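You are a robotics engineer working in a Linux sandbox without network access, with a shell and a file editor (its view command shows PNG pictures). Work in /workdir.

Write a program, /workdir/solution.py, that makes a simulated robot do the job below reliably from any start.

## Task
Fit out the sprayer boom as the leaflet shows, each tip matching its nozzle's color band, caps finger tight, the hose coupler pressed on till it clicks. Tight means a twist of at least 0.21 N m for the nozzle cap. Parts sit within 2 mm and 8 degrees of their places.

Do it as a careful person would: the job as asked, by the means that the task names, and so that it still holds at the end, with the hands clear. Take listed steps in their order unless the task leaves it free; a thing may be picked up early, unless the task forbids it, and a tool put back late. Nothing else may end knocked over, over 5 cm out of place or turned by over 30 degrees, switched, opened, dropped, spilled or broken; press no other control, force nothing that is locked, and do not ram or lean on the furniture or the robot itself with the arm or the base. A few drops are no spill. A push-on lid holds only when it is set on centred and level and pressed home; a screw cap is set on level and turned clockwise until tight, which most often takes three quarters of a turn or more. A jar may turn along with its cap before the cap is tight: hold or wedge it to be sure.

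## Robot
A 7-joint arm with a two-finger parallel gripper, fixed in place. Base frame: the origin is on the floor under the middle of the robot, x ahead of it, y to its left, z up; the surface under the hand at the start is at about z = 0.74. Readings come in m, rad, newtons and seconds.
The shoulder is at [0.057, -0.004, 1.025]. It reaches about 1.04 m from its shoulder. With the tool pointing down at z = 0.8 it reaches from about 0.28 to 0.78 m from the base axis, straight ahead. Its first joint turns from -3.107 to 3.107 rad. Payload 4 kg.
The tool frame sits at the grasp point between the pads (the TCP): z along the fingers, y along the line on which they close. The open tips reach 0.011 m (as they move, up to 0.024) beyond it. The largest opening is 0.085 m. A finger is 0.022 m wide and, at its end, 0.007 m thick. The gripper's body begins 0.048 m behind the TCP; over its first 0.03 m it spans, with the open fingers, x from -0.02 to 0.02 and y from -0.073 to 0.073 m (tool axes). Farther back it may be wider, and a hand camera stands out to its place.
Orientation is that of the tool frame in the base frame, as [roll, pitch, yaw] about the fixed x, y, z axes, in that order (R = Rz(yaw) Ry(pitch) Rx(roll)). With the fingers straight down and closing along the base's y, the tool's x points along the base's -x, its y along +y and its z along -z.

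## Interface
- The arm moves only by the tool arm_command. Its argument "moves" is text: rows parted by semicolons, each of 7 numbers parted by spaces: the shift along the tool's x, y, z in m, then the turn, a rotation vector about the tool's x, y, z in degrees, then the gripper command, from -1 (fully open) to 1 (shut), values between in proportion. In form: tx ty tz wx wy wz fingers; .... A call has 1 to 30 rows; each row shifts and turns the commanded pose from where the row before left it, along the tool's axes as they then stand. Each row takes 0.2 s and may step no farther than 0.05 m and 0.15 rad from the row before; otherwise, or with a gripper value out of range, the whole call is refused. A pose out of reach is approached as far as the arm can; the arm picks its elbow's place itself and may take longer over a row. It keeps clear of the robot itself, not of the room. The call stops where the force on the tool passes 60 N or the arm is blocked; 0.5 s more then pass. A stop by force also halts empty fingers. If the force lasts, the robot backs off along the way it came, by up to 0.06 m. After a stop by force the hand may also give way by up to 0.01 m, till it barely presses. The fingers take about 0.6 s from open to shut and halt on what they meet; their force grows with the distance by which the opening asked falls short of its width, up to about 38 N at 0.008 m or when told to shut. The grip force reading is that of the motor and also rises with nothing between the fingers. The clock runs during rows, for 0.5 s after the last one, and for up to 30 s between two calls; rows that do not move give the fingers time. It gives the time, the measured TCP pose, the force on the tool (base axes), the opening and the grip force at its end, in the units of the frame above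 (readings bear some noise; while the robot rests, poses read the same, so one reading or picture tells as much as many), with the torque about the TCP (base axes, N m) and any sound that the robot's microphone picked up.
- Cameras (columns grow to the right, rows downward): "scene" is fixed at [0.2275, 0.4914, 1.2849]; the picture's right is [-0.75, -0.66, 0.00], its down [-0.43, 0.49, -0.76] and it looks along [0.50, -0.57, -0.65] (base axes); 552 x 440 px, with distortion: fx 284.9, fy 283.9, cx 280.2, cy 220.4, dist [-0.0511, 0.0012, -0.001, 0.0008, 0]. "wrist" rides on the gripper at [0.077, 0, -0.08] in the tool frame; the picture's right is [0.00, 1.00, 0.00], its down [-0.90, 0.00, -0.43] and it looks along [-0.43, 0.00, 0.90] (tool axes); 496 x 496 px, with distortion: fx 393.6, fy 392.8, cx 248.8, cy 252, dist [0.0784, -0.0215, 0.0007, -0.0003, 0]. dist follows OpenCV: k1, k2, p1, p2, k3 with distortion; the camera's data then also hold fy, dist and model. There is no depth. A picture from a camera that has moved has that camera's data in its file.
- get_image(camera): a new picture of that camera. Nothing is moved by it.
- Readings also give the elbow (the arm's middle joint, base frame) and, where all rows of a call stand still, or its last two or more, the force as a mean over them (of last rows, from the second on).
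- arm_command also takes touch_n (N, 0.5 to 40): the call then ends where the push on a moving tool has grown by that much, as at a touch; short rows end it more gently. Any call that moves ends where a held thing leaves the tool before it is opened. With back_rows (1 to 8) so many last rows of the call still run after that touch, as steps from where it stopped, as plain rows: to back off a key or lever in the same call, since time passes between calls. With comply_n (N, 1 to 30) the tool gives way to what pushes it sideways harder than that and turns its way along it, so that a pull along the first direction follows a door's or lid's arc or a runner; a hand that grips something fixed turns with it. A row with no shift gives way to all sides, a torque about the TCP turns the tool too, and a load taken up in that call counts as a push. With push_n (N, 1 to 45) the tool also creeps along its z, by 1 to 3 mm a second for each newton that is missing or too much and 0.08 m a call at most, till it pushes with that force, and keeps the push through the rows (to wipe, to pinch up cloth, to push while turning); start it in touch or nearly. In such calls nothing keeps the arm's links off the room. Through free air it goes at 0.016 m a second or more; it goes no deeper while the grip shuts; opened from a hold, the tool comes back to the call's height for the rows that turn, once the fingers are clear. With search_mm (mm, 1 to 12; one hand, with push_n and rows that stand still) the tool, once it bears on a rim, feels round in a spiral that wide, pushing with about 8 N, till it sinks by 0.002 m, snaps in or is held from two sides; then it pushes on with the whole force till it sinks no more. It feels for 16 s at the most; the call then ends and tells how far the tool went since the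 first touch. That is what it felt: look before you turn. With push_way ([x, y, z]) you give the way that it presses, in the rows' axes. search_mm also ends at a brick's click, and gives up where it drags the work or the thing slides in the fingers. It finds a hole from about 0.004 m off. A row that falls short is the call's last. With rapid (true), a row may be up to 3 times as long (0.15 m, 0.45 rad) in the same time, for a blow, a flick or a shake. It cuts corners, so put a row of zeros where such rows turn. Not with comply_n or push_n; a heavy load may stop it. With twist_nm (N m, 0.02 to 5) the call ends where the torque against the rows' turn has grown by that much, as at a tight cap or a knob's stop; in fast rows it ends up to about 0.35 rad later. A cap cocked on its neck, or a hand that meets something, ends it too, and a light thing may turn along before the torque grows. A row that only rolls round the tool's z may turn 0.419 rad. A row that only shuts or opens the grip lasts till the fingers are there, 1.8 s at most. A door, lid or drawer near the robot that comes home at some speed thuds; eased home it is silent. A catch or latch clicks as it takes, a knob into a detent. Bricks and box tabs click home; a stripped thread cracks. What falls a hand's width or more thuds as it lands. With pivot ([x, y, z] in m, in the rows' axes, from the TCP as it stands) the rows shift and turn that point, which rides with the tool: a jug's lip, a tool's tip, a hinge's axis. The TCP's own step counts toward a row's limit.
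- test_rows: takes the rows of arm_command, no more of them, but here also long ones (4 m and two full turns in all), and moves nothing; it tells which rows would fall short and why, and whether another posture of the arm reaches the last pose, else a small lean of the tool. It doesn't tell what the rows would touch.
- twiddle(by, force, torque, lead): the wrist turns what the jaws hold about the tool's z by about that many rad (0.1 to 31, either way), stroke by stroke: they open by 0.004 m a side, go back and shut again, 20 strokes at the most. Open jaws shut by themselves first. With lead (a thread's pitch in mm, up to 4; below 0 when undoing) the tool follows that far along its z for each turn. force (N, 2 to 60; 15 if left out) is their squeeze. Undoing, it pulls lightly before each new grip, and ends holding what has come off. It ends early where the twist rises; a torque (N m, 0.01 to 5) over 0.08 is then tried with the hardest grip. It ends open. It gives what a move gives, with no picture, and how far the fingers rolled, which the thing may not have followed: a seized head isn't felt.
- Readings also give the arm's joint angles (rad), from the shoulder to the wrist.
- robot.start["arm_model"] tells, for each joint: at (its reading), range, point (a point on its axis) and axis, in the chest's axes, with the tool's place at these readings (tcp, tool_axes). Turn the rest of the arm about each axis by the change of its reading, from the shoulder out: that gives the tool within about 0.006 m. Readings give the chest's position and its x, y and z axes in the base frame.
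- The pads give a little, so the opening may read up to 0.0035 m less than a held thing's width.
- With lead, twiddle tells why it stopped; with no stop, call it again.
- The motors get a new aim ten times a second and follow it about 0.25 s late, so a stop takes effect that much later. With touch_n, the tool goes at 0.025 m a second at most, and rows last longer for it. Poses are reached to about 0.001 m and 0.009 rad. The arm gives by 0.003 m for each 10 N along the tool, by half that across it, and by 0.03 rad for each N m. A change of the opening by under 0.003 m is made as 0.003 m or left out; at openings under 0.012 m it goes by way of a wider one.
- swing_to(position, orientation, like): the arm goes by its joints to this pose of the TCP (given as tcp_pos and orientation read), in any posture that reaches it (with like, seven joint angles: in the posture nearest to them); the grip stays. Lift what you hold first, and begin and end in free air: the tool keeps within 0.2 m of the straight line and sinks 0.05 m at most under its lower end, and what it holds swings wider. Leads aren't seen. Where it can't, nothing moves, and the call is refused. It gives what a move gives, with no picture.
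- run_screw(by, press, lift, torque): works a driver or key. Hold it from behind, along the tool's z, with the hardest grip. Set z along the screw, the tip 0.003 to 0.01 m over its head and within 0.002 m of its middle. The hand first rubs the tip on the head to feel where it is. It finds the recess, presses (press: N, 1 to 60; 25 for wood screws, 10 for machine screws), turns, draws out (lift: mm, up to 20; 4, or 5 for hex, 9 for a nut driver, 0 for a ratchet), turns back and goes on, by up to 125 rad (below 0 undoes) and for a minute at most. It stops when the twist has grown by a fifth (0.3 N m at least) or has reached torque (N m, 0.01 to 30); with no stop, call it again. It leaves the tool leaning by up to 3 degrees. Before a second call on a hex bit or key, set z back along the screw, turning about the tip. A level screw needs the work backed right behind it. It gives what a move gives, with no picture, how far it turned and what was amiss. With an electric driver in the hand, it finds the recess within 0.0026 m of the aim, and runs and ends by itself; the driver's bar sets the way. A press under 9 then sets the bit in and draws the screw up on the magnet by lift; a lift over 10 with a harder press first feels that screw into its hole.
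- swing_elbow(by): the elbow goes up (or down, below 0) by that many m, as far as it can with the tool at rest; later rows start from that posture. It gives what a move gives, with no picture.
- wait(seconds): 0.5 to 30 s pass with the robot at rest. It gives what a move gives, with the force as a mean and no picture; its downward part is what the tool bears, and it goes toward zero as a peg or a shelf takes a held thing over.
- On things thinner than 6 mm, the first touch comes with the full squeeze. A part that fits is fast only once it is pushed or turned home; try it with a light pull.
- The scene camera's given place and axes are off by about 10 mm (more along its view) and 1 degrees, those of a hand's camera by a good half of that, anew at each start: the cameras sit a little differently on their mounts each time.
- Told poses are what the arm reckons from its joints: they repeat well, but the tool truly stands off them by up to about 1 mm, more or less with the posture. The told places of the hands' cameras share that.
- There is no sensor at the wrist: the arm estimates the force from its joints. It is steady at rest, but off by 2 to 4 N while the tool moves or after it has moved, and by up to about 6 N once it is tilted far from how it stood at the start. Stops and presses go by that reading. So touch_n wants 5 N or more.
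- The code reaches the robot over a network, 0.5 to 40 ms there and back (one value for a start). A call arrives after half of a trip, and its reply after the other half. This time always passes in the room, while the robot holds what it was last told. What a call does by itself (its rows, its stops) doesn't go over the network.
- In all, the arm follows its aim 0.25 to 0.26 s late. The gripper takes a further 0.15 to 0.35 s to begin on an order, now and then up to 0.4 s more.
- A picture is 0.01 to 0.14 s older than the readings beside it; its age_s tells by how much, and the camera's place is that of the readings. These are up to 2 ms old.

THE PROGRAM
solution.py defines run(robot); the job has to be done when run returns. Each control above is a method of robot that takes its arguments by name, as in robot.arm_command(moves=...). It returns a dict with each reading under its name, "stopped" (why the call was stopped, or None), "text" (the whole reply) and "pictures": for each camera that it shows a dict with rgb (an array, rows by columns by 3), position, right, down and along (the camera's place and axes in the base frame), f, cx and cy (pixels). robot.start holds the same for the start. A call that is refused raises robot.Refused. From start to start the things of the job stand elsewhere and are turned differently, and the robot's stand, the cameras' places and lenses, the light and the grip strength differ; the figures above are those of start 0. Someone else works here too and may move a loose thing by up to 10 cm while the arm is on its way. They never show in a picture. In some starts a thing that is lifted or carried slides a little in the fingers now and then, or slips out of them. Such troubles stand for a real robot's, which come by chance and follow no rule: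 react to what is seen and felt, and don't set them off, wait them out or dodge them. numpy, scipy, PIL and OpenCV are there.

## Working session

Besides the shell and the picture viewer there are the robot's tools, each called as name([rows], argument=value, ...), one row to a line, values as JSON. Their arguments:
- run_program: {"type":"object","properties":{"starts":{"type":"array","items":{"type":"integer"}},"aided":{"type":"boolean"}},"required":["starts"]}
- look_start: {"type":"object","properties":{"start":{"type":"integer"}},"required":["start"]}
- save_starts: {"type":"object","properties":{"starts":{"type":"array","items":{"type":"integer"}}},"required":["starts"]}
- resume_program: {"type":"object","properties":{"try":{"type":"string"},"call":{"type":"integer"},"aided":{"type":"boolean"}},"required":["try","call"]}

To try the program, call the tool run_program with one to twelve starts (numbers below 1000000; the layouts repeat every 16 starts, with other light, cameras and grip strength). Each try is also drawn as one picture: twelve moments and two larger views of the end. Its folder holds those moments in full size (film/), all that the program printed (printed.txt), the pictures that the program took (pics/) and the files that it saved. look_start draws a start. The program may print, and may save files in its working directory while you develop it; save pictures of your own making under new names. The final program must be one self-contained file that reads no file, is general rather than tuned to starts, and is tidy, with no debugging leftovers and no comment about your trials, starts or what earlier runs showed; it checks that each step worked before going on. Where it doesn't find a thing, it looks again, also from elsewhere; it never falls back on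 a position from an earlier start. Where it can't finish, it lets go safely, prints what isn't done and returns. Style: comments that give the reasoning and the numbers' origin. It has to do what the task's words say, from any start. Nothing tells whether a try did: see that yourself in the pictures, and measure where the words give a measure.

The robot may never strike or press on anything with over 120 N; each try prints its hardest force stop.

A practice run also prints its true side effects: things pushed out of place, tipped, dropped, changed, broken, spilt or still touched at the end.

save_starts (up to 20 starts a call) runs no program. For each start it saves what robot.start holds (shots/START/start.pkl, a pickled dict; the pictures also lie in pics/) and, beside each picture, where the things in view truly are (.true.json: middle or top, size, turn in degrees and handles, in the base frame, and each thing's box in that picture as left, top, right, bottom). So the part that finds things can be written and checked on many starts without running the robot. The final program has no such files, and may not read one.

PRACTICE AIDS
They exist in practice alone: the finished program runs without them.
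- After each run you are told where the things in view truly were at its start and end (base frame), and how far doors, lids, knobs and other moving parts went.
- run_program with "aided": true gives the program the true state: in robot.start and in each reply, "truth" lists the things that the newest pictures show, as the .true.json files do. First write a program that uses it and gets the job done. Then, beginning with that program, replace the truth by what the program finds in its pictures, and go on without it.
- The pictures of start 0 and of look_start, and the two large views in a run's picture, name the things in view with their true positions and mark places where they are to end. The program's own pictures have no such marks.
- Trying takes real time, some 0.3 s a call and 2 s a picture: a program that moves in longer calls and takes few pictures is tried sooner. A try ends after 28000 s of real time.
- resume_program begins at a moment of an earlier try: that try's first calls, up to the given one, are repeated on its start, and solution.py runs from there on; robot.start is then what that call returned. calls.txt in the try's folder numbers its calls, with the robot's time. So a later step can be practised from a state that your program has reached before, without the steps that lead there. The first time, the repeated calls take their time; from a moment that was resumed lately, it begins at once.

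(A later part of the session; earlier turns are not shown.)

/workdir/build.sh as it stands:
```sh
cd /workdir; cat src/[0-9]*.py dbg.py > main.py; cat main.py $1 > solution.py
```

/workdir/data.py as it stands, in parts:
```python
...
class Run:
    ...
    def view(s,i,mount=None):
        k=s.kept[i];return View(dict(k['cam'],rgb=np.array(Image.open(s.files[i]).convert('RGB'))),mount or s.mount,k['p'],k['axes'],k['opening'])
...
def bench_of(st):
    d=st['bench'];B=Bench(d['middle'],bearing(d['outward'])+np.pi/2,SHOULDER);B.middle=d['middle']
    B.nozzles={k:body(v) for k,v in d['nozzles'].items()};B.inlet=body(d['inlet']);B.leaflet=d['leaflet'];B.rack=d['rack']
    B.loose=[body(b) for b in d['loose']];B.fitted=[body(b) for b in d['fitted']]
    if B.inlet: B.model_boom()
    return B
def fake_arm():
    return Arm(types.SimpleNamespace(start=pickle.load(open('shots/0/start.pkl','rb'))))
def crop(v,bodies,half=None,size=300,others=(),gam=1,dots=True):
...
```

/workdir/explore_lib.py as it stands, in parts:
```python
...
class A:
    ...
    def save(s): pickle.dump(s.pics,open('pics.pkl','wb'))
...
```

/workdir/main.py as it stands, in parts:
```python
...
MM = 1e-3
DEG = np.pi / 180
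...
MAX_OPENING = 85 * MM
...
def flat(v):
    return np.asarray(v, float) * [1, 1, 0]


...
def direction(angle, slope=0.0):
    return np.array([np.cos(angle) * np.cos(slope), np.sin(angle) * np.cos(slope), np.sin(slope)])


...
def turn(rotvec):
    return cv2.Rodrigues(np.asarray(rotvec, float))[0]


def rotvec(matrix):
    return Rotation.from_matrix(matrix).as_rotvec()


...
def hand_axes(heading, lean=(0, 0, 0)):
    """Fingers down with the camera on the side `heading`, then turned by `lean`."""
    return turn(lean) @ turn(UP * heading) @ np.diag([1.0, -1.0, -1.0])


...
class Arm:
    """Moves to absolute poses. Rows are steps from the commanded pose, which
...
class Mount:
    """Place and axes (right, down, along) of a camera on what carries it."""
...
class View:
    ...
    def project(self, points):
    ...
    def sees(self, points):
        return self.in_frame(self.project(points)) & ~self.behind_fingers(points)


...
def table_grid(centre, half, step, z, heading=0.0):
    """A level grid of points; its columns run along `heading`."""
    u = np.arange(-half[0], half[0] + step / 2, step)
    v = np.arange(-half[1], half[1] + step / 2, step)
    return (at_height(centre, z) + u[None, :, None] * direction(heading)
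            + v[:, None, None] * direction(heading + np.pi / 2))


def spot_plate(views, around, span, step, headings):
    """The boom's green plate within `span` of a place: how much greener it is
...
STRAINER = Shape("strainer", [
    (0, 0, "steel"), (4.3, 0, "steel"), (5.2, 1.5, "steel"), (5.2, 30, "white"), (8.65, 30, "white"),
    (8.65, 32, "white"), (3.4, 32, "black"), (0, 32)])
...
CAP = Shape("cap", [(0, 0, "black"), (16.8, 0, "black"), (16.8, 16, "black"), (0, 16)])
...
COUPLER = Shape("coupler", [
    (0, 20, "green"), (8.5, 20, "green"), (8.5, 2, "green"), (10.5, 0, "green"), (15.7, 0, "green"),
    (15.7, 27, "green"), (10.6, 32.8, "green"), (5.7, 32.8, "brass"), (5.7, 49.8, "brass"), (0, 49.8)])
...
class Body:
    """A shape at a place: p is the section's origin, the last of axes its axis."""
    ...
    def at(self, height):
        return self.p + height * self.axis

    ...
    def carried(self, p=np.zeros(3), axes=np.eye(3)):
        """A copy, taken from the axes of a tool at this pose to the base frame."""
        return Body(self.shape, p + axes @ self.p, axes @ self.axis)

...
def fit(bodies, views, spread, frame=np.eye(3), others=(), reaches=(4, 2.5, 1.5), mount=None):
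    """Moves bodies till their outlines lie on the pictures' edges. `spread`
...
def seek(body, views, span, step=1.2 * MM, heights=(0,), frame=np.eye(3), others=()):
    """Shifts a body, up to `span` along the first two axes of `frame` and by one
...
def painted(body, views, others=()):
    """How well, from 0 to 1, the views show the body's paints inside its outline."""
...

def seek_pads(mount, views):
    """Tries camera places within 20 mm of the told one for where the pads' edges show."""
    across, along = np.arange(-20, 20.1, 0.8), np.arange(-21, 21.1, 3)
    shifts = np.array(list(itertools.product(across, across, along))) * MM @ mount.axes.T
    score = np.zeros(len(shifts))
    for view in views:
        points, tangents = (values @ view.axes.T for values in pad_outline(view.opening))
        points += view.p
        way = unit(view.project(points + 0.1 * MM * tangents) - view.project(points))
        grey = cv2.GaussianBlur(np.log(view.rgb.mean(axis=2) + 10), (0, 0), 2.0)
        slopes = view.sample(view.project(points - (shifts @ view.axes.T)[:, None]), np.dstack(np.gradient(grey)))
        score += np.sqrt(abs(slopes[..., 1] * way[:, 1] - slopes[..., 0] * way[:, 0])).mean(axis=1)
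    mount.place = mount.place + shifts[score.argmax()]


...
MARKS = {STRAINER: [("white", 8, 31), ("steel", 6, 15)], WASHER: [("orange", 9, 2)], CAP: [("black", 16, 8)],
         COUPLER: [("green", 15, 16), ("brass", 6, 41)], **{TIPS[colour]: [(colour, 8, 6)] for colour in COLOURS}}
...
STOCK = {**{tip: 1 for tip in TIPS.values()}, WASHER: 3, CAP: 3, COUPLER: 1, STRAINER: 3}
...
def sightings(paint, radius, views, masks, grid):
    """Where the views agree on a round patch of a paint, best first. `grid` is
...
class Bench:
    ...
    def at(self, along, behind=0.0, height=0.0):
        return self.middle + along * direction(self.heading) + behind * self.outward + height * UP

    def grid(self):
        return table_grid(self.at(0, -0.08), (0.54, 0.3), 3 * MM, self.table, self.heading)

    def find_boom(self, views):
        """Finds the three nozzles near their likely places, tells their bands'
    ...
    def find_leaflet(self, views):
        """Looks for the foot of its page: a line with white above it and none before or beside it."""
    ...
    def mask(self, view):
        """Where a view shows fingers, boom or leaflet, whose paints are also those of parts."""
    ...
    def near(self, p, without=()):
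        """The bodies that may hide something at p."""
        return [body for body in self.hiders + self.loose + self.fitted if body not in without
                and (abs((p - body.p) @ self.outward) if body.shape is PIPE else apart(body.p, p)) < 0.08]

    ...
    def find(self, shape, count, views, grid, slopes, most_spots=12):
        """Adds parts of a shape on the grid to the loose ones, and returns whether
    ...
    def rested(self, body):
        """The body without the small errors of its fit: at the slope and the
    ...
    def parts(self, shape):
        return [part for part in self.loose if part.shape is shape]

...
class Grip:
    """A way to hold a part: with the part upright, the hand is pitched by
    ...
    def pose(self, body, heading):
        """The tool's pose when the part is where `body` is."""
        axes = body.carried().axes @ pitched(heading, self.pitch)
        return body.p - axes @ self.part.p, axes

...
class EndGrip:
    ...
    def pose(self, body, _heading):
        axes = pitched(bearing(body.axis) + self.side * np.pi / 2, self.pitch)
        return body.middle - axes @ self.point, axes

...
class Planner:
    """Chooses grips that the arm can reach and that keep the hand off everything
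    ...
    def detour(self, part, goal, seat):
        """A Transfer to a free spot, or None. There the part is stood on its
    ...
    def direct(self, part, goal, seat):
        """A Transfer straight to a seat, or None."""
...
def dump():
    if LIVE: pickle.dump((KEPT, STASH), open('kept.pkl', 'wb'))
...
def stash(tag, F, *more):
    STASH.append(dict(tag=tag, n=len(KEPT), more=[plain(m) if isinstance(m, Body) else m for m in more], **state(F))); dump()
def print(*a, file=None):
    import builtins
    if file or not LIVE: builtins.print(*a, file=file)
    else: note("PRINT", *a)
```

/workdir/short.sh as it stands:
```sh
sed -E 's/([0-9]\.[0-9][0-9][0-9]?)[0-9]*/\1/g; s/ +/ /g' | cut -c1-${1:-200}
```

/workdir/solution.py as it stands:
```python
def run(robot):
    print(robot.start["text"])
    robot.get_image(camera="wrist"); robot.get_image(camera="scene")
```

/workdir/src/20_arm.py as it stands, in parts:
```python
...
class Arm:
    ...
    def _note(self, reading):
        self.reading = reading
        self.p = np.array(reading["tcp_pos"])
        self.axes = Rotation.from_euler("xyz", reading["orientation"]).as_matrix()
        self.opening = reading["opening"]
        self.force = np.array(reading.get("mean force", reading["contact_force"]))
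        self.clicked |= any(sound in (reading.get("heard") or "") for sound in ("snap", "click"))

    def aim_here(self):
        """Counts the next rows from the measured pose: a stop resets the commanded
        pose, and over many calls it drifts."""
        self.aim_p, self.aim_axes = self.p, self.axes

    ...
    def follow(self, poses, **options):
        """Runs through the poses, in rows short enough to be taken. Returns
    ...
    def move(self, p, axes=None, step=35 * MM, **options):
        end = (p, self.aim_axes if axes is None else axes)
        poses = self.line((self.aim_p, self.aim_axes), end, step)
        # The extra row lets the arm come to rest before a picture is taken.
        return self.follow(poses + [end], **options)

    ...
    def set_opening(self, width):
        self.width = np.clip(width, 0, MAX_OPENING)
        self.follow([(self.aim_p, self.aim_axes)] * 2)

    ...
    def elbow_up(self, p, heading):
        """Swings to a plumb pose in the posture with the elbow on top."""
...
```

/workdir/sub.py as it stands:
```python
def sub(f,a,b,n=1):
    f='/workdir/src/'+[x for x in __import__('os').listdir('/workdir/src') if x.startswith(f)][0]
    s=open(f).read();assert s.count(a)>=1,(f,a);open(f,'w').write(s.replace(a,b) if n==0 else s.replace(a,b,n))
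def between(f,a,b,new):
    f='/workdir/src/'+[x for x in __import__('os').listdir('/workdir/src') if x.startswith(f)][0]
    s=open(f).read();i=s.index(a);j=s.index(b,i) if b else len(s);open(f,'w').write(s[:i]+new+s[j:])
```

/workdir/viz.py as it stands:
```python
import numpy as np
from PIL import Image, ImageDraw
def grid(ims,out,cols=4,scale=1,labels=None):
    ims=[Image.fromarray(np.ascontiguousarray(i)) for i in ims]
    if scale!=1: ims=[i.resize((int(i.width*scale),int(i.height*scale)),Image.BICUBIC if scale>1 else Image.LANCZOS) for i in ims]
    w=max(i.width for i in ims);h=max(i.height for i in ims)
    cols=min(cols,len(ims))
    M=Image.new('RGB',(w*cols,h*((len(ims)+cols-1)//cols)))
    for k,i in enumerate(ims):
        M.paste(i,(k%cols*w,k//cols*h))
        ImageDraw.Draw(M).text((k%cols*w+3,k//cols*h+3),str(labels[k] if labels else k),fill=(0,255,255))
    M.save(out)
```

resume_program(try="028_start17", call=115)

```text
start 17: the program ran to its end; ended at 252 s after 2 calls; force stops 0; side effects: none; picture: runs/030_start17/film.png
truly, at the start (base frame, m): nozzle strainer middle [0.495, -0.494, 0.756], turned 14.0 degrees; nozzle cap middle [0.4, -0.48, 0.748], turned 161.0 degrees; nozzle cap middle [0.01, -0.566, 0.748], turned -151.0 degrees; nozzle cap middle [0.148, -0.5, 0.748], turned -55.0 degrees; hose coupler middle [0.239, -0.611, 0.755], turned 27.0 degrees
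truly, at the end (base frame, m): red spray tip middle [0.44, -0.69, 0.834], turned 65.0 degrees; nozzle cap middle [0.4, -0.48, 0.748], turned 161.0 degrees; nozzle cap middle [0.01, -0.566, 0.748], turned -151.0 degrees; nozzle cap middle [0.44, -0.69, 0.828], turned -39.0 degrees; hose coupler middle [0.239, -0.611, 0.755], turned 27.0 degrees; nozzle rack middle [0.422, -0.554, 0.756], turned 178.0 degrees; leaflet middle [0.333, -0.897, 0.873], turned 177.0 degrees
t: 252.1
tcp_pos: [0.4312, -0.688, 0.8446]
orientation: [-3.135, -0.492, -0.197]
contact_force: [-1.2, -0.5, 0.8]
mean force: [-1.18, -0.48, 0.83]
moment: [-0.02, -0.02, 0.13]
opening: 0.0459
finger_force: 0.0
joint angles: [-1.237, 1.192, 0.016, 0.578, -0.483, 1.159, 1.194]
elbow: [0.183, -0.371, 1.1799]
joints allow a turn about the tool's z of: [4.363, -1.92]
chest position: [-0.0002, -0.0001, 1.0249]
chest axes: [[1.0, 0.0, 0.0], [0.0, 1.0, 0.0], [0.0, 0.0, 1.0]]
```

resume_program(try="028_start17", call=139)

```text
start 17: the program ran to its end; ended at 327 s after 2 calls; force stops 0; side effects: none; picture: runs/031_start17/film.png
truly, at the start (base frame, m): nozzle strainer middle [0.495, -0.494, 0.756], turned 14.0 degrees; nozzle cap middle [0.4, -0.48, 0.748], turned 161.0 degrees; nozzle cap middle [0.01, -0.566, 0.748], turned -151.0 degrees; nozzle cap middle [0.148, -0.5, 0.748], turned -55.0 degrees; hose coupler middle [0.239, -0.611, 0.755], turned 27.0 degrees
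truly, at the end (base frame, m): red spray tip middle [0.44, -0.69, 0.834], turned 65.0 degrees; nozzle cap middle [0.4, -0.48, 0.748], turned 161.0 degrees; nozzle cap middle [0.01, -0.566, 0.748], turned -151.0 degrees; nozzle cap middle [0.44, -0.69, 0.826], turned 84.0 degrees; hose coupler middle [0.239, -0.611, 0.755], turned 27.0 degrees; nozzle rack middle [0.422, -0.554, 0.756], turned 178.0 degrees; leaflet middle [0.333, -0.897, 0.873], turned 177.0 degrees
t: 326.7
tcp_pos: [0.4276, -0.6825, 0.844]
orientation: [-3.135, -0.49, -0.194]
contact_force: [-0.8, -0.2, 0.6]
moment: [-0.01, -0.01, 0.07]
opening: 0.0459
finger_force: 0.1
joint angles: [-1.262, 1.175, -0.068, 0.625, -0.401, 1.126, 1.185]
elbow: [0.1729, -0.3711, 1.188]
joints allow a turn about the tool's z of: [4.363, -2.094]
chest position: [-0.0002, -0.0001, 1.0249]
chest axes: [[1.0, 0.0, 0.0], [0.0, 1.0, 0.0], [0.0, 0.0, 1.0]]
```

```bash
cd /workdir && cat > exp_rows.py <<'E'

def run(robot):
    import builtins
    pr = builtins.print
    arm = Arm(robot)
    arm.elbow_up(np.array([0.45, 0.0, 1.1]), 0.0)
    def rows(row, n, **o):
        p, A = arm.p.copy(), arm.axes.copy()
        arm._note(robot.arm_command(moves="; ".join([" ".join(map(str, row)) + " -1"] * n + ["0 0 0 0 0 0 -1"] * 2), **o))
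        out = []
        for s in (0, 0.5, 1):
            q, B = p.copy(), A.copy()
            for _ in range(n):
                q = q + B @ turn(np.array(row[3:]) * DEG * s) @ np.array(row[:3]); B = B @ turn(np.array(row[3:]) * DEG)
            out.append(((arm.p - q) / MM).round(1))
        pr(row, n, o, *out, (rotvec(B.T @ arm.axes) / DEG).round(2))
    rows([0, 0.02, 0, 0, 0, 8], 6); rows([0, -0.02, 0, 0, 0, -8], 6)
    rows([0, 0.02, 0, 0, 0, 8], 6, twist_nm=0.4); rows([0, -0.02, 0, 0, 0, -8], 6)
    # cap strokes in free air
    for opts, grip_too in (({}, False), ({"twist_nm": 0.4}, False), ({}, True)):
        cap = Body(CAP, [0.7, 0.0, 1.05]); g = Grip(cap, -28 * DEG, 0)
        poses = [g.pose(cap, h * DEG) for h in range(50, -51, -5)]
        arm.aim_here(); arm.move(*poses[0]); pr("arrive", (arm.p - poses[0][0]) / MM); arm.aim_here(); arm.move(*poses[0])
        for k in range(4):
            if grip_too: arm.set_opening(0.02)
            arm.follow(poses, **opts); a = arm.p - poses[-1][0]
            if grip_too: arm.set_opening(0.045)
            arm.follow(poses[::-1])
            pr(opts, grip_too, (a / MM).round(1), ((arm.p - poses[0][0]) / MM).round(1), (rotvec(arm.axes @ poses[0][1].T) / DEG).round(2))
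E
sh build.sh exp_rows.py
```

```text
(no output)
```

run_program(starts=[0], aided=true)

```text
start 0: the program ran to its end; ended at 147 s after 43 calls; force stops 0; side effects: none; picture: runs/032_start0/film.png
truly, at the start (base frame, m): nozzle strainer middle [0.416, 0.317, 0.756], turned -97.0 degrees; sealing washer middle [0.514, 0.279, 0.769], turned -94.0 degrees; red spray tip middle [0.446, 0.166, 0.748], turned 163.0 degrees; nozzle strainer middle [0.505, 0.018, 0.756], turned -42.0 degrees; sealing washer middle [0.511, 0.24, 0.769], turned -94.0 degrees; yellow spray tip middle [0.466, 0.094, 0.748], turned -65.0 degrees; nozzle strainer middle [0.5, 0.455, 0.756], turned -38.0 degrees; sealing washer middle [0.509, 0.2, 0.769], turned -94.0 degrees; blue spray tip middle [0.518, 0.076, 0.748], turned 118.0 degrees; nozzle cap middle [0.423, -0.03, 0.748], turned -149.0 degrees; nozzle cap middle [0.336, 0.036, 0.748], turned 30.0 degrees; nozzle cap middle [0.364, -0.036, 0.748], turned -162.0 degrees; hose coupler middle [0.402, 0.051, 0.755], turned -171.0 degrees; leaflet middle [0.768, 0.02, 0.873], turned -82.0 degrees; nozzle rack middle [0.515, 0.299, 0.756], turned -94.0 degrees
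truly, at the end (base frame, m): nozzle strainer middle [0.416, 0.317, 0.756], turned -97.0 degrees; sealing washer middle [0.514, 0.279, 0.769], turned -94.0 degrees; red spray tip middle [0.446, 0.166, 0.748], turned 163.0 degrees; nozzle strainer middle [0.505, 0.018, 0.756], turned -42.0 degrees; sealing washer middle [0.511, 0.24, 0.769], turned -94.0 degrees; yellow spray tip middle [0.466, 0.094, 0.748], turned -65.0 degrees; nozzle strainer middle [0.5, 0.455, 0.756], turned -38.0 degrees; sealing washer middle [0.509, 0.2, 0.769], turned -94.0 degrees; blue spray tip middle [0.518, 0.076, 0.748], turned 118.0 degrees; nozzle cap middle [0.423, -0.03, 0.748], turned -149.0 degrees; nozzle cap middle [0.336, 0.036, 0.748], turned 30.0 degrees; nozzle cap middle [0.364, -0.036, 0.748], turned -162.0 degrees; hose coupler middle [0.402, 0.051, 0.755], turned -171.0 degrees; leaflet middle [0.768, 0.02, 0.873], turned -82.0 degrees
[0, 0.02, 0, 0, 0, 8] 6 {} [-0.1 -0.4 -0.3] [ 7.4 -3.5 -0.3] [14.7 -7.  -0.3] [ 0.35 -0.16 -0.1 ]
[0, -0.02, 0, 0, 0, -8] 6 {} [ 0.6  0.4 -0.9] [ 8.  -3.1 -0.9] [15.5 -6.1 -0.9] [-0.3  -0.04  0.1 ]
[0, 0.02, 0, 0, 0, 8] 6 {'twist_nm': 0.4} [-0.3 -0.2  0.7] [ 7.2 -3.3  0.7] [14.5 -6.8  0.7] [-0.07 -0.08  0.13]
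[0, -0.02, 0, 0, 0, -8] 6 {} [-0.1 -0.2 -0.7] [ 7.2 -3.7 -0.7] [14.8 -6.8 -0.7] [-0.07 -0.01 -0.13]
arrive [ 0.6753 -0.7515  0.4502]
{} False [-0.8  1.1 -0. ] [-1.6  0.  -0.4] [ 0.   -0.03  0.29]
{} False [-2.3  0.8  0.6] [-2.1  0.6 -0. ] [-0.13  0.    0.38]
{} False [-3.6  1.1  0.7] [-3.   0.1  0.4] [-0.04 -0.07 -0.02]
{} False [-4.2  0.6 -0. ] [-4.8  0.7  0.9] [0.13 0.13 0.12]
arrive [ 0.1753  0.1485 -0.7498]
{'twist_nm': 0.4} False [ -2.3 -11.2  -0.4] [-0.5 -0.7 -0.4] [ 0.04 -0.06  0.01]
{'twist_nm': 0.4} False [-1.1  0.6 -0.9] [-1.6 -0.6 -0.9] [-0.07  0.43  0.11]
{'twist_nm': 0.4} False [-2.1 -0.4 -0.8] [-2.5 -0.5 -0.4] [ 0.2   0.2  -0.17]
{'twist_nm': 0.4} False [-3.1  0.8 -0.5] [-3.7 -0.5  0.2] [-0.37  0.07  0.04]
arrive [ 0.1753 -0.0515 -0.3498]
{} True [-1.   1.  -0.7] [-0.8  0.  -0. ] [-0.13  0.    0.03]
{} True [-1.3  1.  -0.1] [-2.3  0.6  0.5] [-0.35 -0.27 -0.04]
{} True [-3.   1.4  0.4] [-3.  -0.2 -0.2] [-0.19 -0.08 -0.31]
{} True [-3.2  0.6 -0.1] [-4.6  0.3  0.4] [-0.26 -0.16  0.16]
```

```bash
cd /workdir && python - <<'E'
from sub import *
between('20','''        for next_p, next_axes in poses:''','''        for first in range(0, len(rows), 30):''','''        for next_p, next_axes in poses:
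            count = int(max(np.linalg.norm(next_p - p) / 0.048, np.linalg.norm(rotvec(axes.T @ next_axes)) / 0.145)) + 1
            for left in range(count, 0, -1):
                # The robot takes shifts in whole tenths of a millimetre; the next row makes up the rest.
                shift = np.round(axes.T @ (next_p - p) / left, 4)
                spin = np.round(rotvec(axes.T @ next_axes) / left / DEG, 2)
                p, axes = p + axes @ shift, axes @ turn(spin * DEG)
                numbers = [*shift, *spin, 1 - 2 * self.width / MAX_OPENING]
                rows.append((" ".join(f"{number:.4f}" for number in numbers), p, axes))
''')
E
cat >> exp_rows.py <<'E'
    rng = np.random.default_rng(0); arm.aim_here()
    for k in range(24):
        p = np.array([0.5, 0, 1.05]) + rng.uniform(-1, 1, 3) * [0.1, 0.2, 0.04]; A = hand_axes(rng.uniform(-1.5, 1.5), flat(rng.uniform(-.3, .3, 3)))
        o = {"touch_n": 12} if k % 6 == 5 else {}
        ok = arm.move(p, A, **o)
        if k % 3 == 2: pr(ok, ((arm.p - p) / MM).round(1), (rotvec(arm.axes @ A.T) / DEG).round(2))
E
sh build.sh exp_rows.py
```

```text
(no output)
```

run_program(starts=[1], aided=true)

```text
start 1: the program ran to its end; ended at 235 s after 67 calls; force stops 0; side effects: none; picture: runs/033_start1/film.png
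truly, at the start (base frame, m): sealing washer middle [0.402, -0.554, 0.769], turned 178.0 degrees; red spray tip middle [0.267, -0.527, 0.748], turned 99.0 degrees; nozzle strainer middle [0.224, -0.672, 0.764], turned -135.0 degrees; sealing washer middle [0.362, -0.552, 0.769], turned 178.0 degrees; yellow spray tip middle [0.206, -0.547, 0.748], turned 26.0 degrees; nozzle strainer middle [0.495, -0.494, 0.756], turned 14.0 degrees; sealing washer middle [0.322, -0.55, 0.769], turned 178.0 degrees; blue spray tip middle [0.007, -0.63, 0.748], turned -103.0 degrees; nozzle cap middle [0.4, -0.48, 0.748], turned 161.0 degrees; nozzle cap middle [0.01, -0.566, 0.748], turned -151.0 degrees; nozzle cap middle [0.148, -0.5, 0.748], turned -55.0 degrees; hose coupler middle [0.239, -0.611, 0.755], turned 27.0 degrees
truly, at the end (base frame, m): sealing washer middle [0.402, -0.554, 0.769], turned 178.0 degrees; red spray tip middle [0.267, -0.527, 0.748], turned 99.0 degrees; yellow spray tip middle [0.206, -0.547, 0.748], turned 26.0 degrees; nozzle strainer middle [0.495, -0.494, 0.756], turned 14.0 degrees; nozzle cap middle [0.4, -0.48, 0.748], turned 161.0 degrees; nozzle cap middle [0.01, -0.566, 0.748], turned -151.0 degrees; nozzle cap middle [0.148, -0.5, 0.748], turned -55.0 degrees; hose coupler middle [0.239, -0.611, 0.755], turned 27.0 degrees
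[0, 0.02, 0, 0, 0, 8] 6 {} [ 0.1  0.  -0.1] [ 7.7 -3.1 -0.1] [15.  -6.7 -0.1] [ 0.4   0.12 -0.16]
[0, -0.02, 0, 0, 0, -8] 6 {} [-0.1  0.3 -0.5] [ 7.2 -3.3 -0.5] [14.8 -6.3 -0.5] [ 0.12 -0.26 -0.36]
[0, 0.02, 0, 0, 0, 8] 6 {'twist_nm': 0.4} [-0.6  0.1  0.1] [ 7.  -2.9  0.1] [14.3 -6.5  0.1] [0.06 0.14 0.19]
[0, -0.02, 0, 0, 0, -8] 6 {} [ 0.  -0.5  0.1] [ 7.4 -4.   0.1] [14.9 -7.1  0.1] [0.01 0.09 0.1 ]
arrive [ 0.1753 -0.2515 -0.8498]
{} False [-0.5  0.6 -0.5] [-0.4 -0.1  0.6] [ 0.18 -0.26 -0.08]
{} False [-0.4  1.1  0.6] [-0.6 -0.1  0.5] [-0.09 -0.23  0.18]
{} False [-0.   0.9  0.5] [-0.1  0.6 -0.1] [ 0.02 -0.45  0.18]
{} False [-0.5  0.4  0.1] [-0.5  0.2  0.9] [-0.04 -0.53  0.07]
arrive [ 0.2753 -0.1515 -0.6498]
{'twist_nm': 0.4} False [0.6 0.6 0.1] [ 0.5  0.3 -0.2] [-0.04 -0.07 -0.08]
{'twist_nm': 0.4} False [0.9 0.7 0.3] [-0.4 -0.3 -0.3] [-0.17 -0.23  0.04]
{'twist_nm': 0.4} False [-0.1  0.6  0.3] [0.4 0.3 0.6] [ 0.36 -0.4  -0.02]
{'twist_nm': 0.4} False [ 0.3  0.9 -0.6] [-0.2  0.2  0.3] [-0.17 -0.23 -0.13]
arrive [-0.0247  0.1485 -0.1498]
{} True [ 0.1 -0.6 -0.1] [ 0.4  0.3 -0.8] [-0.31 -0.04  0.18]
{} True [ 0.2  0.1 -0.5] [ 0.1 -0.5 -0.1] [-0.17 -0.23  0.16]
{} True [ 0.1  0.2 -0.2] [ 0.4 -0.6 -0.6] [-0.2  -0.27  0.3 ]
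{} True [ 0.2  0.2 -0.5] [-0.  -0.3 -0. ] [-0.01 -0.03  0.29]
True [0.2 0.2 0.1] [-0.02 -0.12 -0.02]
True [ 0.7  0.1 -0.4] [-0.32 -0.22 -0.03]
True [ 0.7 -0.4 -0.4] [-0.24  0.02 -0.07]
True [ 0.6  0.6 -1. ] [-0.24  0.03 -0.18]
True [ 0.8 -0.1 -1.1] [0.07 0.12 0.01]
True [-0.1  0.8  0.3] [-0.32 -0.02 -0.08]
True [ 0.3  0.2 -0.3] [-0.19 -0.11  0.06]
True [-0.1  0.2 -0. ] [-0.08 -0.26  0.06]
```

```bash
cd /workdir && sh build.sh && cat > t17.py <<'E'
from data import *
import tracemalloc, resource
r=Run(sys.argv[1]);k0=r.kept[0];m=Mount(*k0['mount'][:2]);m.gains=r.kept[20]['mount'][2]
V=[r.view(i,m) for i in range(21)];far,near,close=V[:6],V[6:13],V[13:]
tracemalloc.start()
def T(name,f):
    tracemalloc.reset_peak();t=time.time();o=f();c,p=tracemalloc.get_traced_memory();print(name,f'{time.time()-t:.1f}s now {c/1e6:.0f} peak {p/1e6:.0f} MB',o if np.isscalar(o) else '');return o
B=bench_of(r.kept[20])
T('plate',lambda:spot_plate(far+near,B.middle,0.08,2.5*MM,B.heading+np.arange(-8,8.1,.5)*DEG))
T('leaflet',lambda:B.find_leaflet(far+near))
pv=near[1::2]+close[::3]
T('seek_pads',lambda:seek_pads(m,pv));print(m.place*1e3)
T('pads',lambda:fit([],pv,[0]*6,reaches=(5,3,2,1.5),mount=m))
T('boom',lambda:B.find_boom(close))
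for s,c in STOCK.items(): T(s.name,lambda:B.find(s,c,V,B.grid(),[90,0] if s is COUPLER else [90]))
print(resource.getrusage(0).ru_maxrss/1e3)
E
OMP_NUM_THREADS=1 python t17.py 028_start19; cat runs/02[068]_*/log.txt | grep "^  turns" | awk '{if (p==1 && $3==0) f++; if ($3==2) {n++; print $2 > "/tmp/tt"}; t++; p=$3} END {print t, n, f}'; sort -n /tmp/tt | tr '\n' ' '
```

```text
plate 1.6s now 2 peak 17 MB 
leaflet 3.2s now 18 peak 40 MB 
seek_pads 3.1s now 19 peak 560 MB 
[ 71.35  -0.89 -79.09]
pads 0.2s now 19 peak 19 MB 0.9930555555555556
boom 5.6s now 62 peak 80 MB True
red tip 1.9s now 76 peak 96 MB True
yellow tip 0.9s now 88 peak 111 MB True
blue tip 1.0s now 101 peak 126 MB True
washer 1.8s now 135 peak 155 MB True
cap 1.2s now 135 peak 149 MB True
coupler 3.3s now 168 peak 191 MB True
strainer 2.0s now 197 peak 217 MB True
745.836
431 64 9
2.979 3.009 3.026 3.092 3.101 3.103 3.108 3.111 3.111 3.111 3.111 3.112 3.113 3.117 3.127 3.129 3.131 3.138 3.139 3.141 3.143 3.145 3.156 3.161 3.163 3.164 3.166 3.173 3.176 3.176 3.179 3.181 3.181 3.190 3.194 3.197 3.200 3.204 3.205 3.206 3.208 3.208 3.211 3.212 3.213 3.219 3.223 3.223 3.224 3.224 3.224 3.225 3.231 3.238 3.240 3.242 3.243 3.256 3.259 3.267 3.279 3.315 3.542 3.547 
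```

```bash
cd /workdir && grep -n -A400 "strainer on the yellow" runs/028_start26/log.txt | grep -v "find strainer.* 0\.[0-3][0-9][0-9] " | sh short.sh 170 | head -40; python - <<'E'
from data import *
r=Run('028_start26');last=None
for i,k in enumerate(r.kept):
    s=[(np.round(t['centre'],3).tolist(),t.get('tilt')) for t in k['truth'] if t['name']=='nozzle strainer' and t['centre'][2]<.79]
    if s and s!=last and (i>30 or i<13): print(i,k['who'][:1],s)
    last=s or last
print(bench_of(r.stash[0]).middle,[(b.shape.name,b.middle*1e3) for b in bench_of(r.stash[0]).parts(STRAINER)])
E
```

```text
71:the strainer on the yellow nozzle cost 1.957 pitch 10 off 0.000 [0.671 0.412 0.740] 0.991 0.299 lift 0.897
72- relocate 35 strainer 0.000 [ 0.384 -5.314 0. ]
73-TROUBLE the strainer is not where it was seen
74-PRINT Trying again, since the strainer is not where it was seen.
78-find strainer [0.808 0.483 0.772] 0.453 [-0.022 0.997 0.072]
107-find strainer [0.881 0.487 0.746] 0.432 [ 0. -0. -1.]
130-find strainer [0.684 0.342 0.755] 0.447 [-0.238 0.960 0.143]
158-TROUBLE no strainer is to be seen
159-PRINT Trying again, since no strainer is to be seen.
179-find strainer [0.686 0.342 0.755] 0.593 [-0.250 0.962 0.107]
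199-TROUBLE the strainer lies where it cannot be taken
200-PRINT Trying again, since the strainer lies where it cannot be taken.
203-find strainer [0.683 0.342 0.755] 0.412 [-0.186 0.971 0.145]
214-find strainer [0.575 0.315 0.780] 0.444 [-0.047 -0.972 0.228]
280-TROUBLE no strainer is to be seen
281:PRINT Giving up, since no strainer is to be seen. Not done: the strainer on the yellow nozzle, the washer on the blue nozzle, the washer on the yellow nozzle, the blu
0 ['look'] [([0.352, 0.254, 0.756], 0), ([0.373, 0.194, 0.756], 0)]
3 ['look'] [([0.671, 0.412, 0.756], 0), ([0.352, 0.254, 0.756], 0), ([0.373, 0.194, 0.756], 0)]
6 ['look'] [([0.352, 0.254, 0.756], 0), ([0.373, 0.194, 0.756], 0)]
31 ['set_on'] [([0.671, 0.412, 0.756], 0), ([0.352, 0.254, 0.756], 0)]
32 ['take'] [([0.352, 0.254, 0.756], 0)]
35 ['take'] [([0.682, 0.355, 0.755], 45)]
36 ['look'] [([0.686, 0.334, 0.747], 83)]
[0.59 0.15 0.74] [('strainer', array([671.39, 412.49, 756.28])), ('strainer', array([373.87, 194.26, 756.28])), ('strainer', array([352.27, 254.03, 756.28]))]
```

```bash
cd /workdir && python - <<'E'
from data import *
r=Run('028_start26');c=np.array([0.686,0.334,0.747]);ims=[]
for i in [3,35,36,37,38,40]:
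    v=r.view(i);im=v.rgb.astype(np.uint8).copy();u=v.project(c[None])[0];cv2.circle(im,(int(u[0]),int(u[1])),40,(255,0,255),1);ims.append(im)
Image.fromarray(np.vstack([np.hstack(ims[:3]),np.hstack(ims[3:])])).save('v/a.png')
print([t for t in r.kept[36]['truth'] if t['name'] in('leaflet','nozzle strainer')], bench_of(r.stash[0]).leaflet)
E
```

```text
[{'name': 'nozzle strainer', 'centre': [0.686, 0.334, 0.747], 'size': [0.017, 0.017, 0.032], 'yaw': 23.0, 'tilt': 83, 'foot_top_z': [0.733, 0.761]}, {'name': 'nozzle strainer', 'centre': [0.589, -0.04, 0.806], 'size': [0.017, 0.017, 0.032], 'yaw': -89.0, 'tilt': 0, 'foot_top_z': [0.79, 0.822]}, {'name': 'nozzle strainer', 'centre': [0.589, 0.34, 0.806], 'size': [0.017, 0.017, 0.032], 'yaw': 84.0, 'tilt': 0, 'foot_top_z': [0.79, 0.822]}, {'name': 'leaflet', 'centre': [0.809, 0.271, 0.873], 'size': [0.42, 0.193, 0.265], 'yaw': -92.0, 'tilt': 0, 'foot_top_z': [0.74, 1.005]}] (array([0.71, 0.27, 0.74]), np.float64(4.67760780357491))
```

View /workdir/v/a.png

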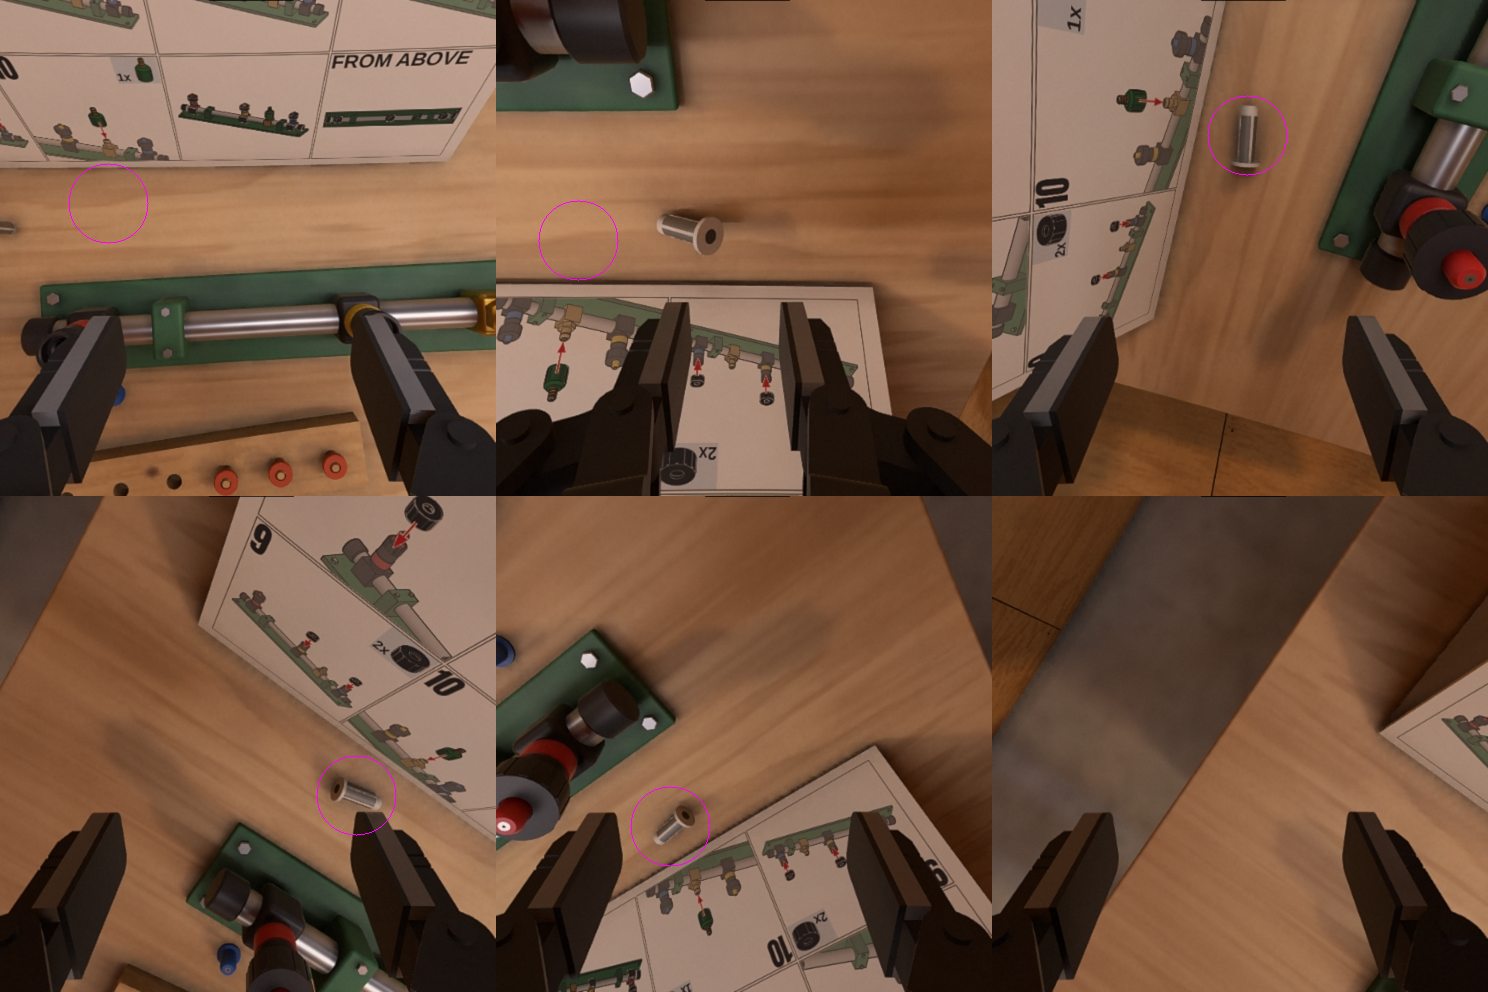

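```bash
cd /workdir && cat > t18.py <<'E'
from data import *
r=Run('028_start26');B=bench_of(r.kept[38]);V=[r.view(i) for i in (36,37,38)]
g=table_grid(np.array([.671,.412,.74]),(.16,.16),3*MM,B.table);masks=[B.mask(v) for v in V]
for pa,ra,h in MARKS[STRAINER]: print(pa,(sightings(pa,ra*MM,V,masks,g)[:6]*1e3).round().tolist())
ax=direction(np.arctan2(.96,-.25),7*DEG);b=Body(STRAINER,np.array([0.686,0.334,0.747])-.016*ax,ax)
print(seek(b.carried(),V,0,1.5*MM));q=fit([b],V,[3,3,2,8,8,8],reaches=(3,2,1.5));print(q,painted(b,V),b.middle*1e3,b.axis)
ims=[crop(v,[b],size=400,dots=d) for d in (False,True) for v in V]
Image.fromarray(np.vstack([np.hstack(ims[:3]),np.hstack(ims[3:])])).save('v/a.png')
B.loose.append(B.rested(b));P=Planner(fake_arm(),B,r.mount);seat=B.nozzles['yellow'];goal=Body(STRAINER,seat.at(-.027));t=time.time()
print(P.direct(B.loose[-1],goal,seat),P.detour(B.loose[-1],goal,seat),time.time()-t)
st=[x for x in r.stash if x['tag']=='found'];print([x['more'] for x in st])
E
OMP_NUM_THREADS=1 python t18.py
```

```text
white [[685.0, 342.0, 755.0], [688.0, 324.0, 746.0], [757.0, 486.0, 746.0], [730.0, 483.0, 746.0], [832.0, 486.0, 746.0], [802.0, 486.0, 764.0]]
steel [[571.0, 315.0, 764.0], [574.0, 303.0, 746.0], [568.0, 336.0, 780.0], [574.0, 372.0, 772.0], [610.0, 261.0, 780.0], [535.0, 321.0, 755.0]]
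0.6481691707264293
0.9017543859649123 0.4832214765100671 [686.38 334.04 747.69] [-0.2   0.97  0.14]
None None 33.07920169830322
[[('strainer', array([0.69, 0.32, 0.75]), array([-0.25,  0.96,  0.12]))]]
```

View /workdir/v/a.png

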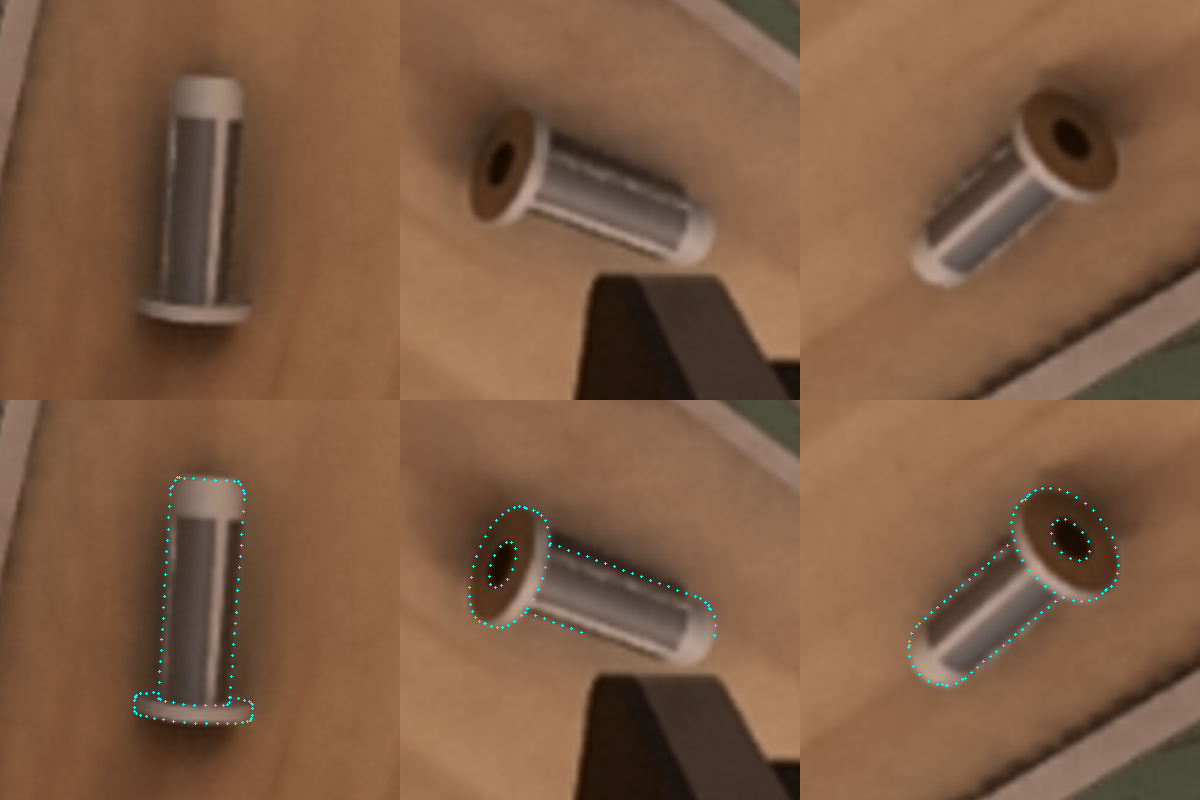

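```bash
cd /workdir && cat > t19.py <<'E'
from data import *
# history of the true places of one kind of part: t19.py run name from to
r=Run(sys.argv[1]);seen=[]
for i,k in enumerate(r.kept):
    for t in k['truth']:
        if sys.argv[2] in t['name']:
            key=(*t['centre'],t['tilt']/3000)
            if not any(np.abs(np.subtract(key,s)).max()<.0015 for s in seen): seen.append(key);print(i,k['who'][0],t['centre'],t['tilt'],t['yaw'])
E
python t19.py 028_start23 strainer; grep -A90 "strainer on the yellow" runs/028_start23/log.txt | grep -v "find strainer.* 0\.[0-3][0-9][0-9] \|^PRINT" | sh short.sh 170 | head -32; echo; python t19.py 028_start28 washer;  grep -A8 "washer on the blue" runs/028_start28/log.txt | sh short.sh 170 | head -14; python t19.py 028_start21 cap; grep -A24 "cap on the red" runs/028_start21/log.txt | grep -v "^PRINT"| sh short.sh 170 | head -18
```

```text
0 look [0.6, 0.328, 0.756] 0 -162.0
0 look [0.716, 0.445, 0.756] 0 -129.0
0 look [0.599, 0.431, 0.756] 0 176.0
22 set_on [0.691, 0.341, 0.868] 0 -165.0
23 check_seated [0.69, 0.34, 0.806] 0 -151.0
33 set_on [0.691, -0.04, 0.865] 0 133.0
34 check_seated [0.69, -0.039, 0.806] 0 134.0
36 look [0.637, 0.413, 0.747] 83 -81.0
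106 take [0.589, 0.011, 0.747] 83 169.0
107 set_on [0.69, 0.151, 0.872] 2 141.0
108 check_seated [0.69, 0.15, 0.806] 0 149.0
the strainer on the yellow nozzle cost 2.536 pitch -20 off -0.005 [0.716 0.445 0.740] 0.350 0.608 lift 1.823
 relocate 35 strainer 0.952 [-0.626 -0.133 0. ]
 settle 1 [0.068 0.272 0.237]
 opening 12.800 0.100 [ 0.321 -0.221 -0.136]
TROUBLE the strainer is not between the pads
find strainer [0.645 0.414 0.755] 0.401 [0.903 0.412 0.116]
find strainer [0.627 0.417 0.746] 0.402 [0.946 0.291 0.141]
find strainer [0.646 0.415 0.755] 0.508 [0.921 0.363 0.138]
find strainer [0.646 0.414 0.755] 0.644 [0.928 0.343 0.142]
 detour -5.000 -0.005 1.613 0.416 [0.590 0.026 0.745] [-0. -0.992 0.121]
 relocate 66 strainer 0.272 [-1.466 3.266 0. ]
TROUBLE the strainer is not where it was seen
--
the strainer on the yellow nozzle cost 6.226 pitch 36 off -0.005 [0.590 0.026 0.745] 0.885 1.997 lift 5.500
 relocate 106 strainer 0.755 [-0.803 0.775 0. ]
 settle 2 [-0.318 -0.042 -0.181]
 opening 16.800 17.700 [-0.222 -0.356 0.140]
 held 0.742 [-0.040 0.041 0. ]
 relocate 107 yellow nozzle 0.821 [ 0.111 -0.167 0. ]
 settle 2 [ 0.130 0.064 -0.035 ]
 set True [0.045 0.180 0.435] [0.8 3.3 2.6]
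 sits 108 1 1.000 [ 0.605 -1.249 0. ]
the washer on the blue nozzle cost 0.079 pitch 0 off 0.000 [0.523 0.184 0.767] 0.079 0.000 lift 0.000
 relocate 109 washer 0.964 [0.466 0.079 0. ]
 settle 2 [-0.143 0.172 0.154]
 opening 17.200 22.700 [ 0.093 -0.200 -0.154]
 held 1.000 [ 0.027 0.033 -0. ]
 relocate 110 blue nozzle 0.887 [ 0.109 -0.344 0. ]
 settle 10 [-0.125 -0.263 0.056]
 set True [ 0.528 0.269 -0.056] [0.7 3.3 3.5]
 sits 111 1 0.837 [ 0.288 -0.075 0. ]
the washer on the yellow nozzle cost 0.079 pitch 0 off 0.000 [0.535 0.147 0.767] 0.079 0.000 lift 0.000

0 look [0.323, -0.473, 0.769] 0 179.0
0 look [0.283, -0.472, 0.769] 0 179.0
0 look [0.243, -0.472, 0.769] 0 179.0
25 set_on [0.39, -0.59, 0.882] 3 160.0
26 check_seated [0.39, -0.59, 0.824] 0 163.0
43 set_on [0.01, -0.589, 0.882] 1 148.0
44 check_seated [0.01, -0.59, 0.824] 0 149.0
46 set_on [0.2, -0.589, 0.881] 1 -122.0
47 check_seated [0.2, -0.59, 0.824] 0 -121.0
the washer on the blue nozzle cost 0.095 pitch 0 off 0.000 [ 0.283 -0.472 0.767] 0.042 0.052 lift 0.000
 relocate 38 washer 0.945 [-0.289 -0.278 0. ]
 settle 3 [ 0.103 0.246 -0.682 ]
 opening 13.600 2.400 [-0.099 -0.246 0.682]
TROUBLE the washer is not between the pads
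PRINT Trying again, since the washer is not between the pads.
find washer [ 0.285 -0.473 0.772] 0.939 [0. 0. 1.]
the washer on the blue nozzle cost 0.113 pitch 0 off 0.000 [ 0.243 -0.471 0.767] 0.061 0.052 lift 0.000
 relocate 42 washer 0.929 [0.381 0.196 0. ]
 settle 1 [ 0.379 0.070 -0.182]
 opening 17.700 17.900 [ 0.287 -0.277 0.179]
 held 0.976 [-0.224 -0.128 0. ]
 relocate 43 blue nozzle 0.843 [-0.131 0.26 0. ]
 settle 5 [-0.157 0.017 0.026]
0 look [0.47, -0.093, 0.748] 0 -145.0
0 look [0.636, 0.182, 0.748] 0 141.0
0 look [0.602, -0.201, 0.748] 0 79.0
31 set_on [0.69, 0.241, 0.881] 0 -113.0
32 look [0.549, -0.109, 0.748] 0 -147.0
35 take [0.614, -0.147, 0.748] 0 78.0
36 look [0.616, -0.139, 0.748] 0 78.0
41 take [0.69, 0.24, 0.824] 0 -159.0
60 set_on [0.69, -0.139, 0.878] 0 -150.0
61 take [0.69, -0.14, 0.824] 0 165.0
62 set_on [0.69, 0.05, 0.879] 0 153.0
63 take [0.69, 0.05, 0.824] 0 115.0
the cap on the red nozzle cost 0.333 pitch -5 off 0.000 [ 0.470 -0.092 0.739] 0.000 0.000 lift 0.000
 relocate 30 cap 0.769 [ 0.161 -0.356 0. ]
 settle 1 [ 0.203 0.327 -0.039]
 opening 32.000 40.500 [ 0.135 -0.359 0.051]
 held 0.788 [-2.813 -0.086 -0. ]
TROUBLE the cap has slid in the fingers
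 STOP stopped in row 13: the force on the tool changed by as much as was asked; the commanded pose now lies on the row's line, as far along as the tool got stopped in row
find cap [ 0.549 -0.107 0.745] 0.931 [0. 0. 1.]
the cap on the red nozzle cost 0.333 pitch -5 off 0.000 [ 0.602 -0.200 0.739] 0.000 0.000 lift 0.000
 relocate 35 cap 0.000 [-4.8 6. 0. ]
TROUBLE the cap is not where it was seen
find cap [ 0.616 -0.138 0.745] 0.924 [0. 0. 1.]
the cap on the red nozzle cost 0.333 pitch -5 off 0.000 [ 0.549 -0.109 0.739] 0.000 0.000 lift 0.000
 relocate 39 cap 0.772 [0.222 0.014 0. ]
 settle 1 [0.222 0.091 0.456]
 opening 32.000 40.000 [ 0.219 -0.120 -0.438]
 held 0.547 [-0.376 0.270 -0. ]
 relocate 40 red nozzle 0.649 [-0.062 -0.144 0. ]
```

```bash
cd /workdir && cat > t20.py <<'E'
from data import *
# collects lying strainers: (run, views, fitted body)
def go(name):
    r=Run(name);out=[];seen=[]
    for i in range(23,len(r.kept)):
        if not all(k['who'][0]=='look' for k in r.kept[i-2:i+1]): continue
        for t in r.kept[i]['truth'] or []:
            c=np.array(t['centre'])
            if t['name']=='nozzle strainer' and 70<t['tilt']<100 and .74<c[2]<.78 and not any(np.linalg.norm(c-s)<.004 for s in seen):
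                vs=[r.view(j) for j in range(i-2,i+1)];w=[v for v in vs if v.sees(c[None])[0]]
                if len(w)<2: continue
                seen.append(c);tr=[]
                for y in np.arange(0,360,10)*DEG:
                    ax=direction(y,(90-t['tilt'])*DEG);b=Body(STRAINER,c-.016*ax,ax);tr.append((seek(b,w,1.5*MM,1.5*MM),b))
                b=max(tr,key=lambda e:e[0])[1];B=bench_of(r.kept[i]);q=fit([b],w,[3,3,2,8,8,8],reaches=(3,2,1.5),others=B.near(c))
                out.append((name,i,c,b.p,b.axis,q,painted(b,w,B.near(c)),[crop(v,[b],size=120,dots=False) for v in vs]))
    return out
if __name__=='__main__':
    from multiprocessing import Pool
    names=[n for n in sorted(os.listdir('runs')) if n[:3] in('020','021','022','024','025','026','027','028') and os.path.exists(f'runs/{n}/kept.pkl') and n[:3]>='026']
    A=sum(Pool(2).map(go,names),[]);pickle.dump([a[:-1] for a in A],open('lying.pkl','wb'))
    for a in A: print(a[0],a[1],a[2],round(a[5],2),round(a[6],2))
    rows=[np.hstack(a[-1]) for a in A];rows+=[rows[0]*0]*(-len(rows)%3)
    Image.fromarray(np.vstack([np.hstack(rows[k:k+3]) for k in range(0,len(rows),3)])).save('v/a.png')
E
OMP_NUM_THREADS=1 python t20.py
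```

```text
027_start1 24 [ 0.38 -0.57  0.76] 0.93 0.82
027_start1 84 [ 0.17 -0.63  0.75] 0.92 0.67
027_start1 101 [ 0.12 -0.49  0.75] 0.89 1.0
027_start1 105 [ 0.12 -0.54  0.75] 0.9 1.0
027_start10 24 [0.52 0.28 0.75] 0.78 0.8
027_start10 31 [0.51 0.24 0.75] 0.74 1.0
027_start10 44 [0.54 0.23 0.75] 0.69 0.54
027_start10 72 [ 0.59 -0.17  0.75] 0.9 1.0
027_start11 137 [ 0.67 -0.06  0.75] 0.89 0.84
027_start11 156 [0.55 0.13 0.75] 0.86 1.0
027_start11 243 [0.55 0.14 0.75] 0.51 1.0
027_start11 289 [0.51 0.17 0.75] 0.7 0.99
027_start13 24 [0.55 0.42 0.75] 0.8 0.65
028_start23 38 [0.64 0.41 0.75] 0.89 0.51
028_start26 38 [0.69 0.33 0.75] 0.91 0.48
```

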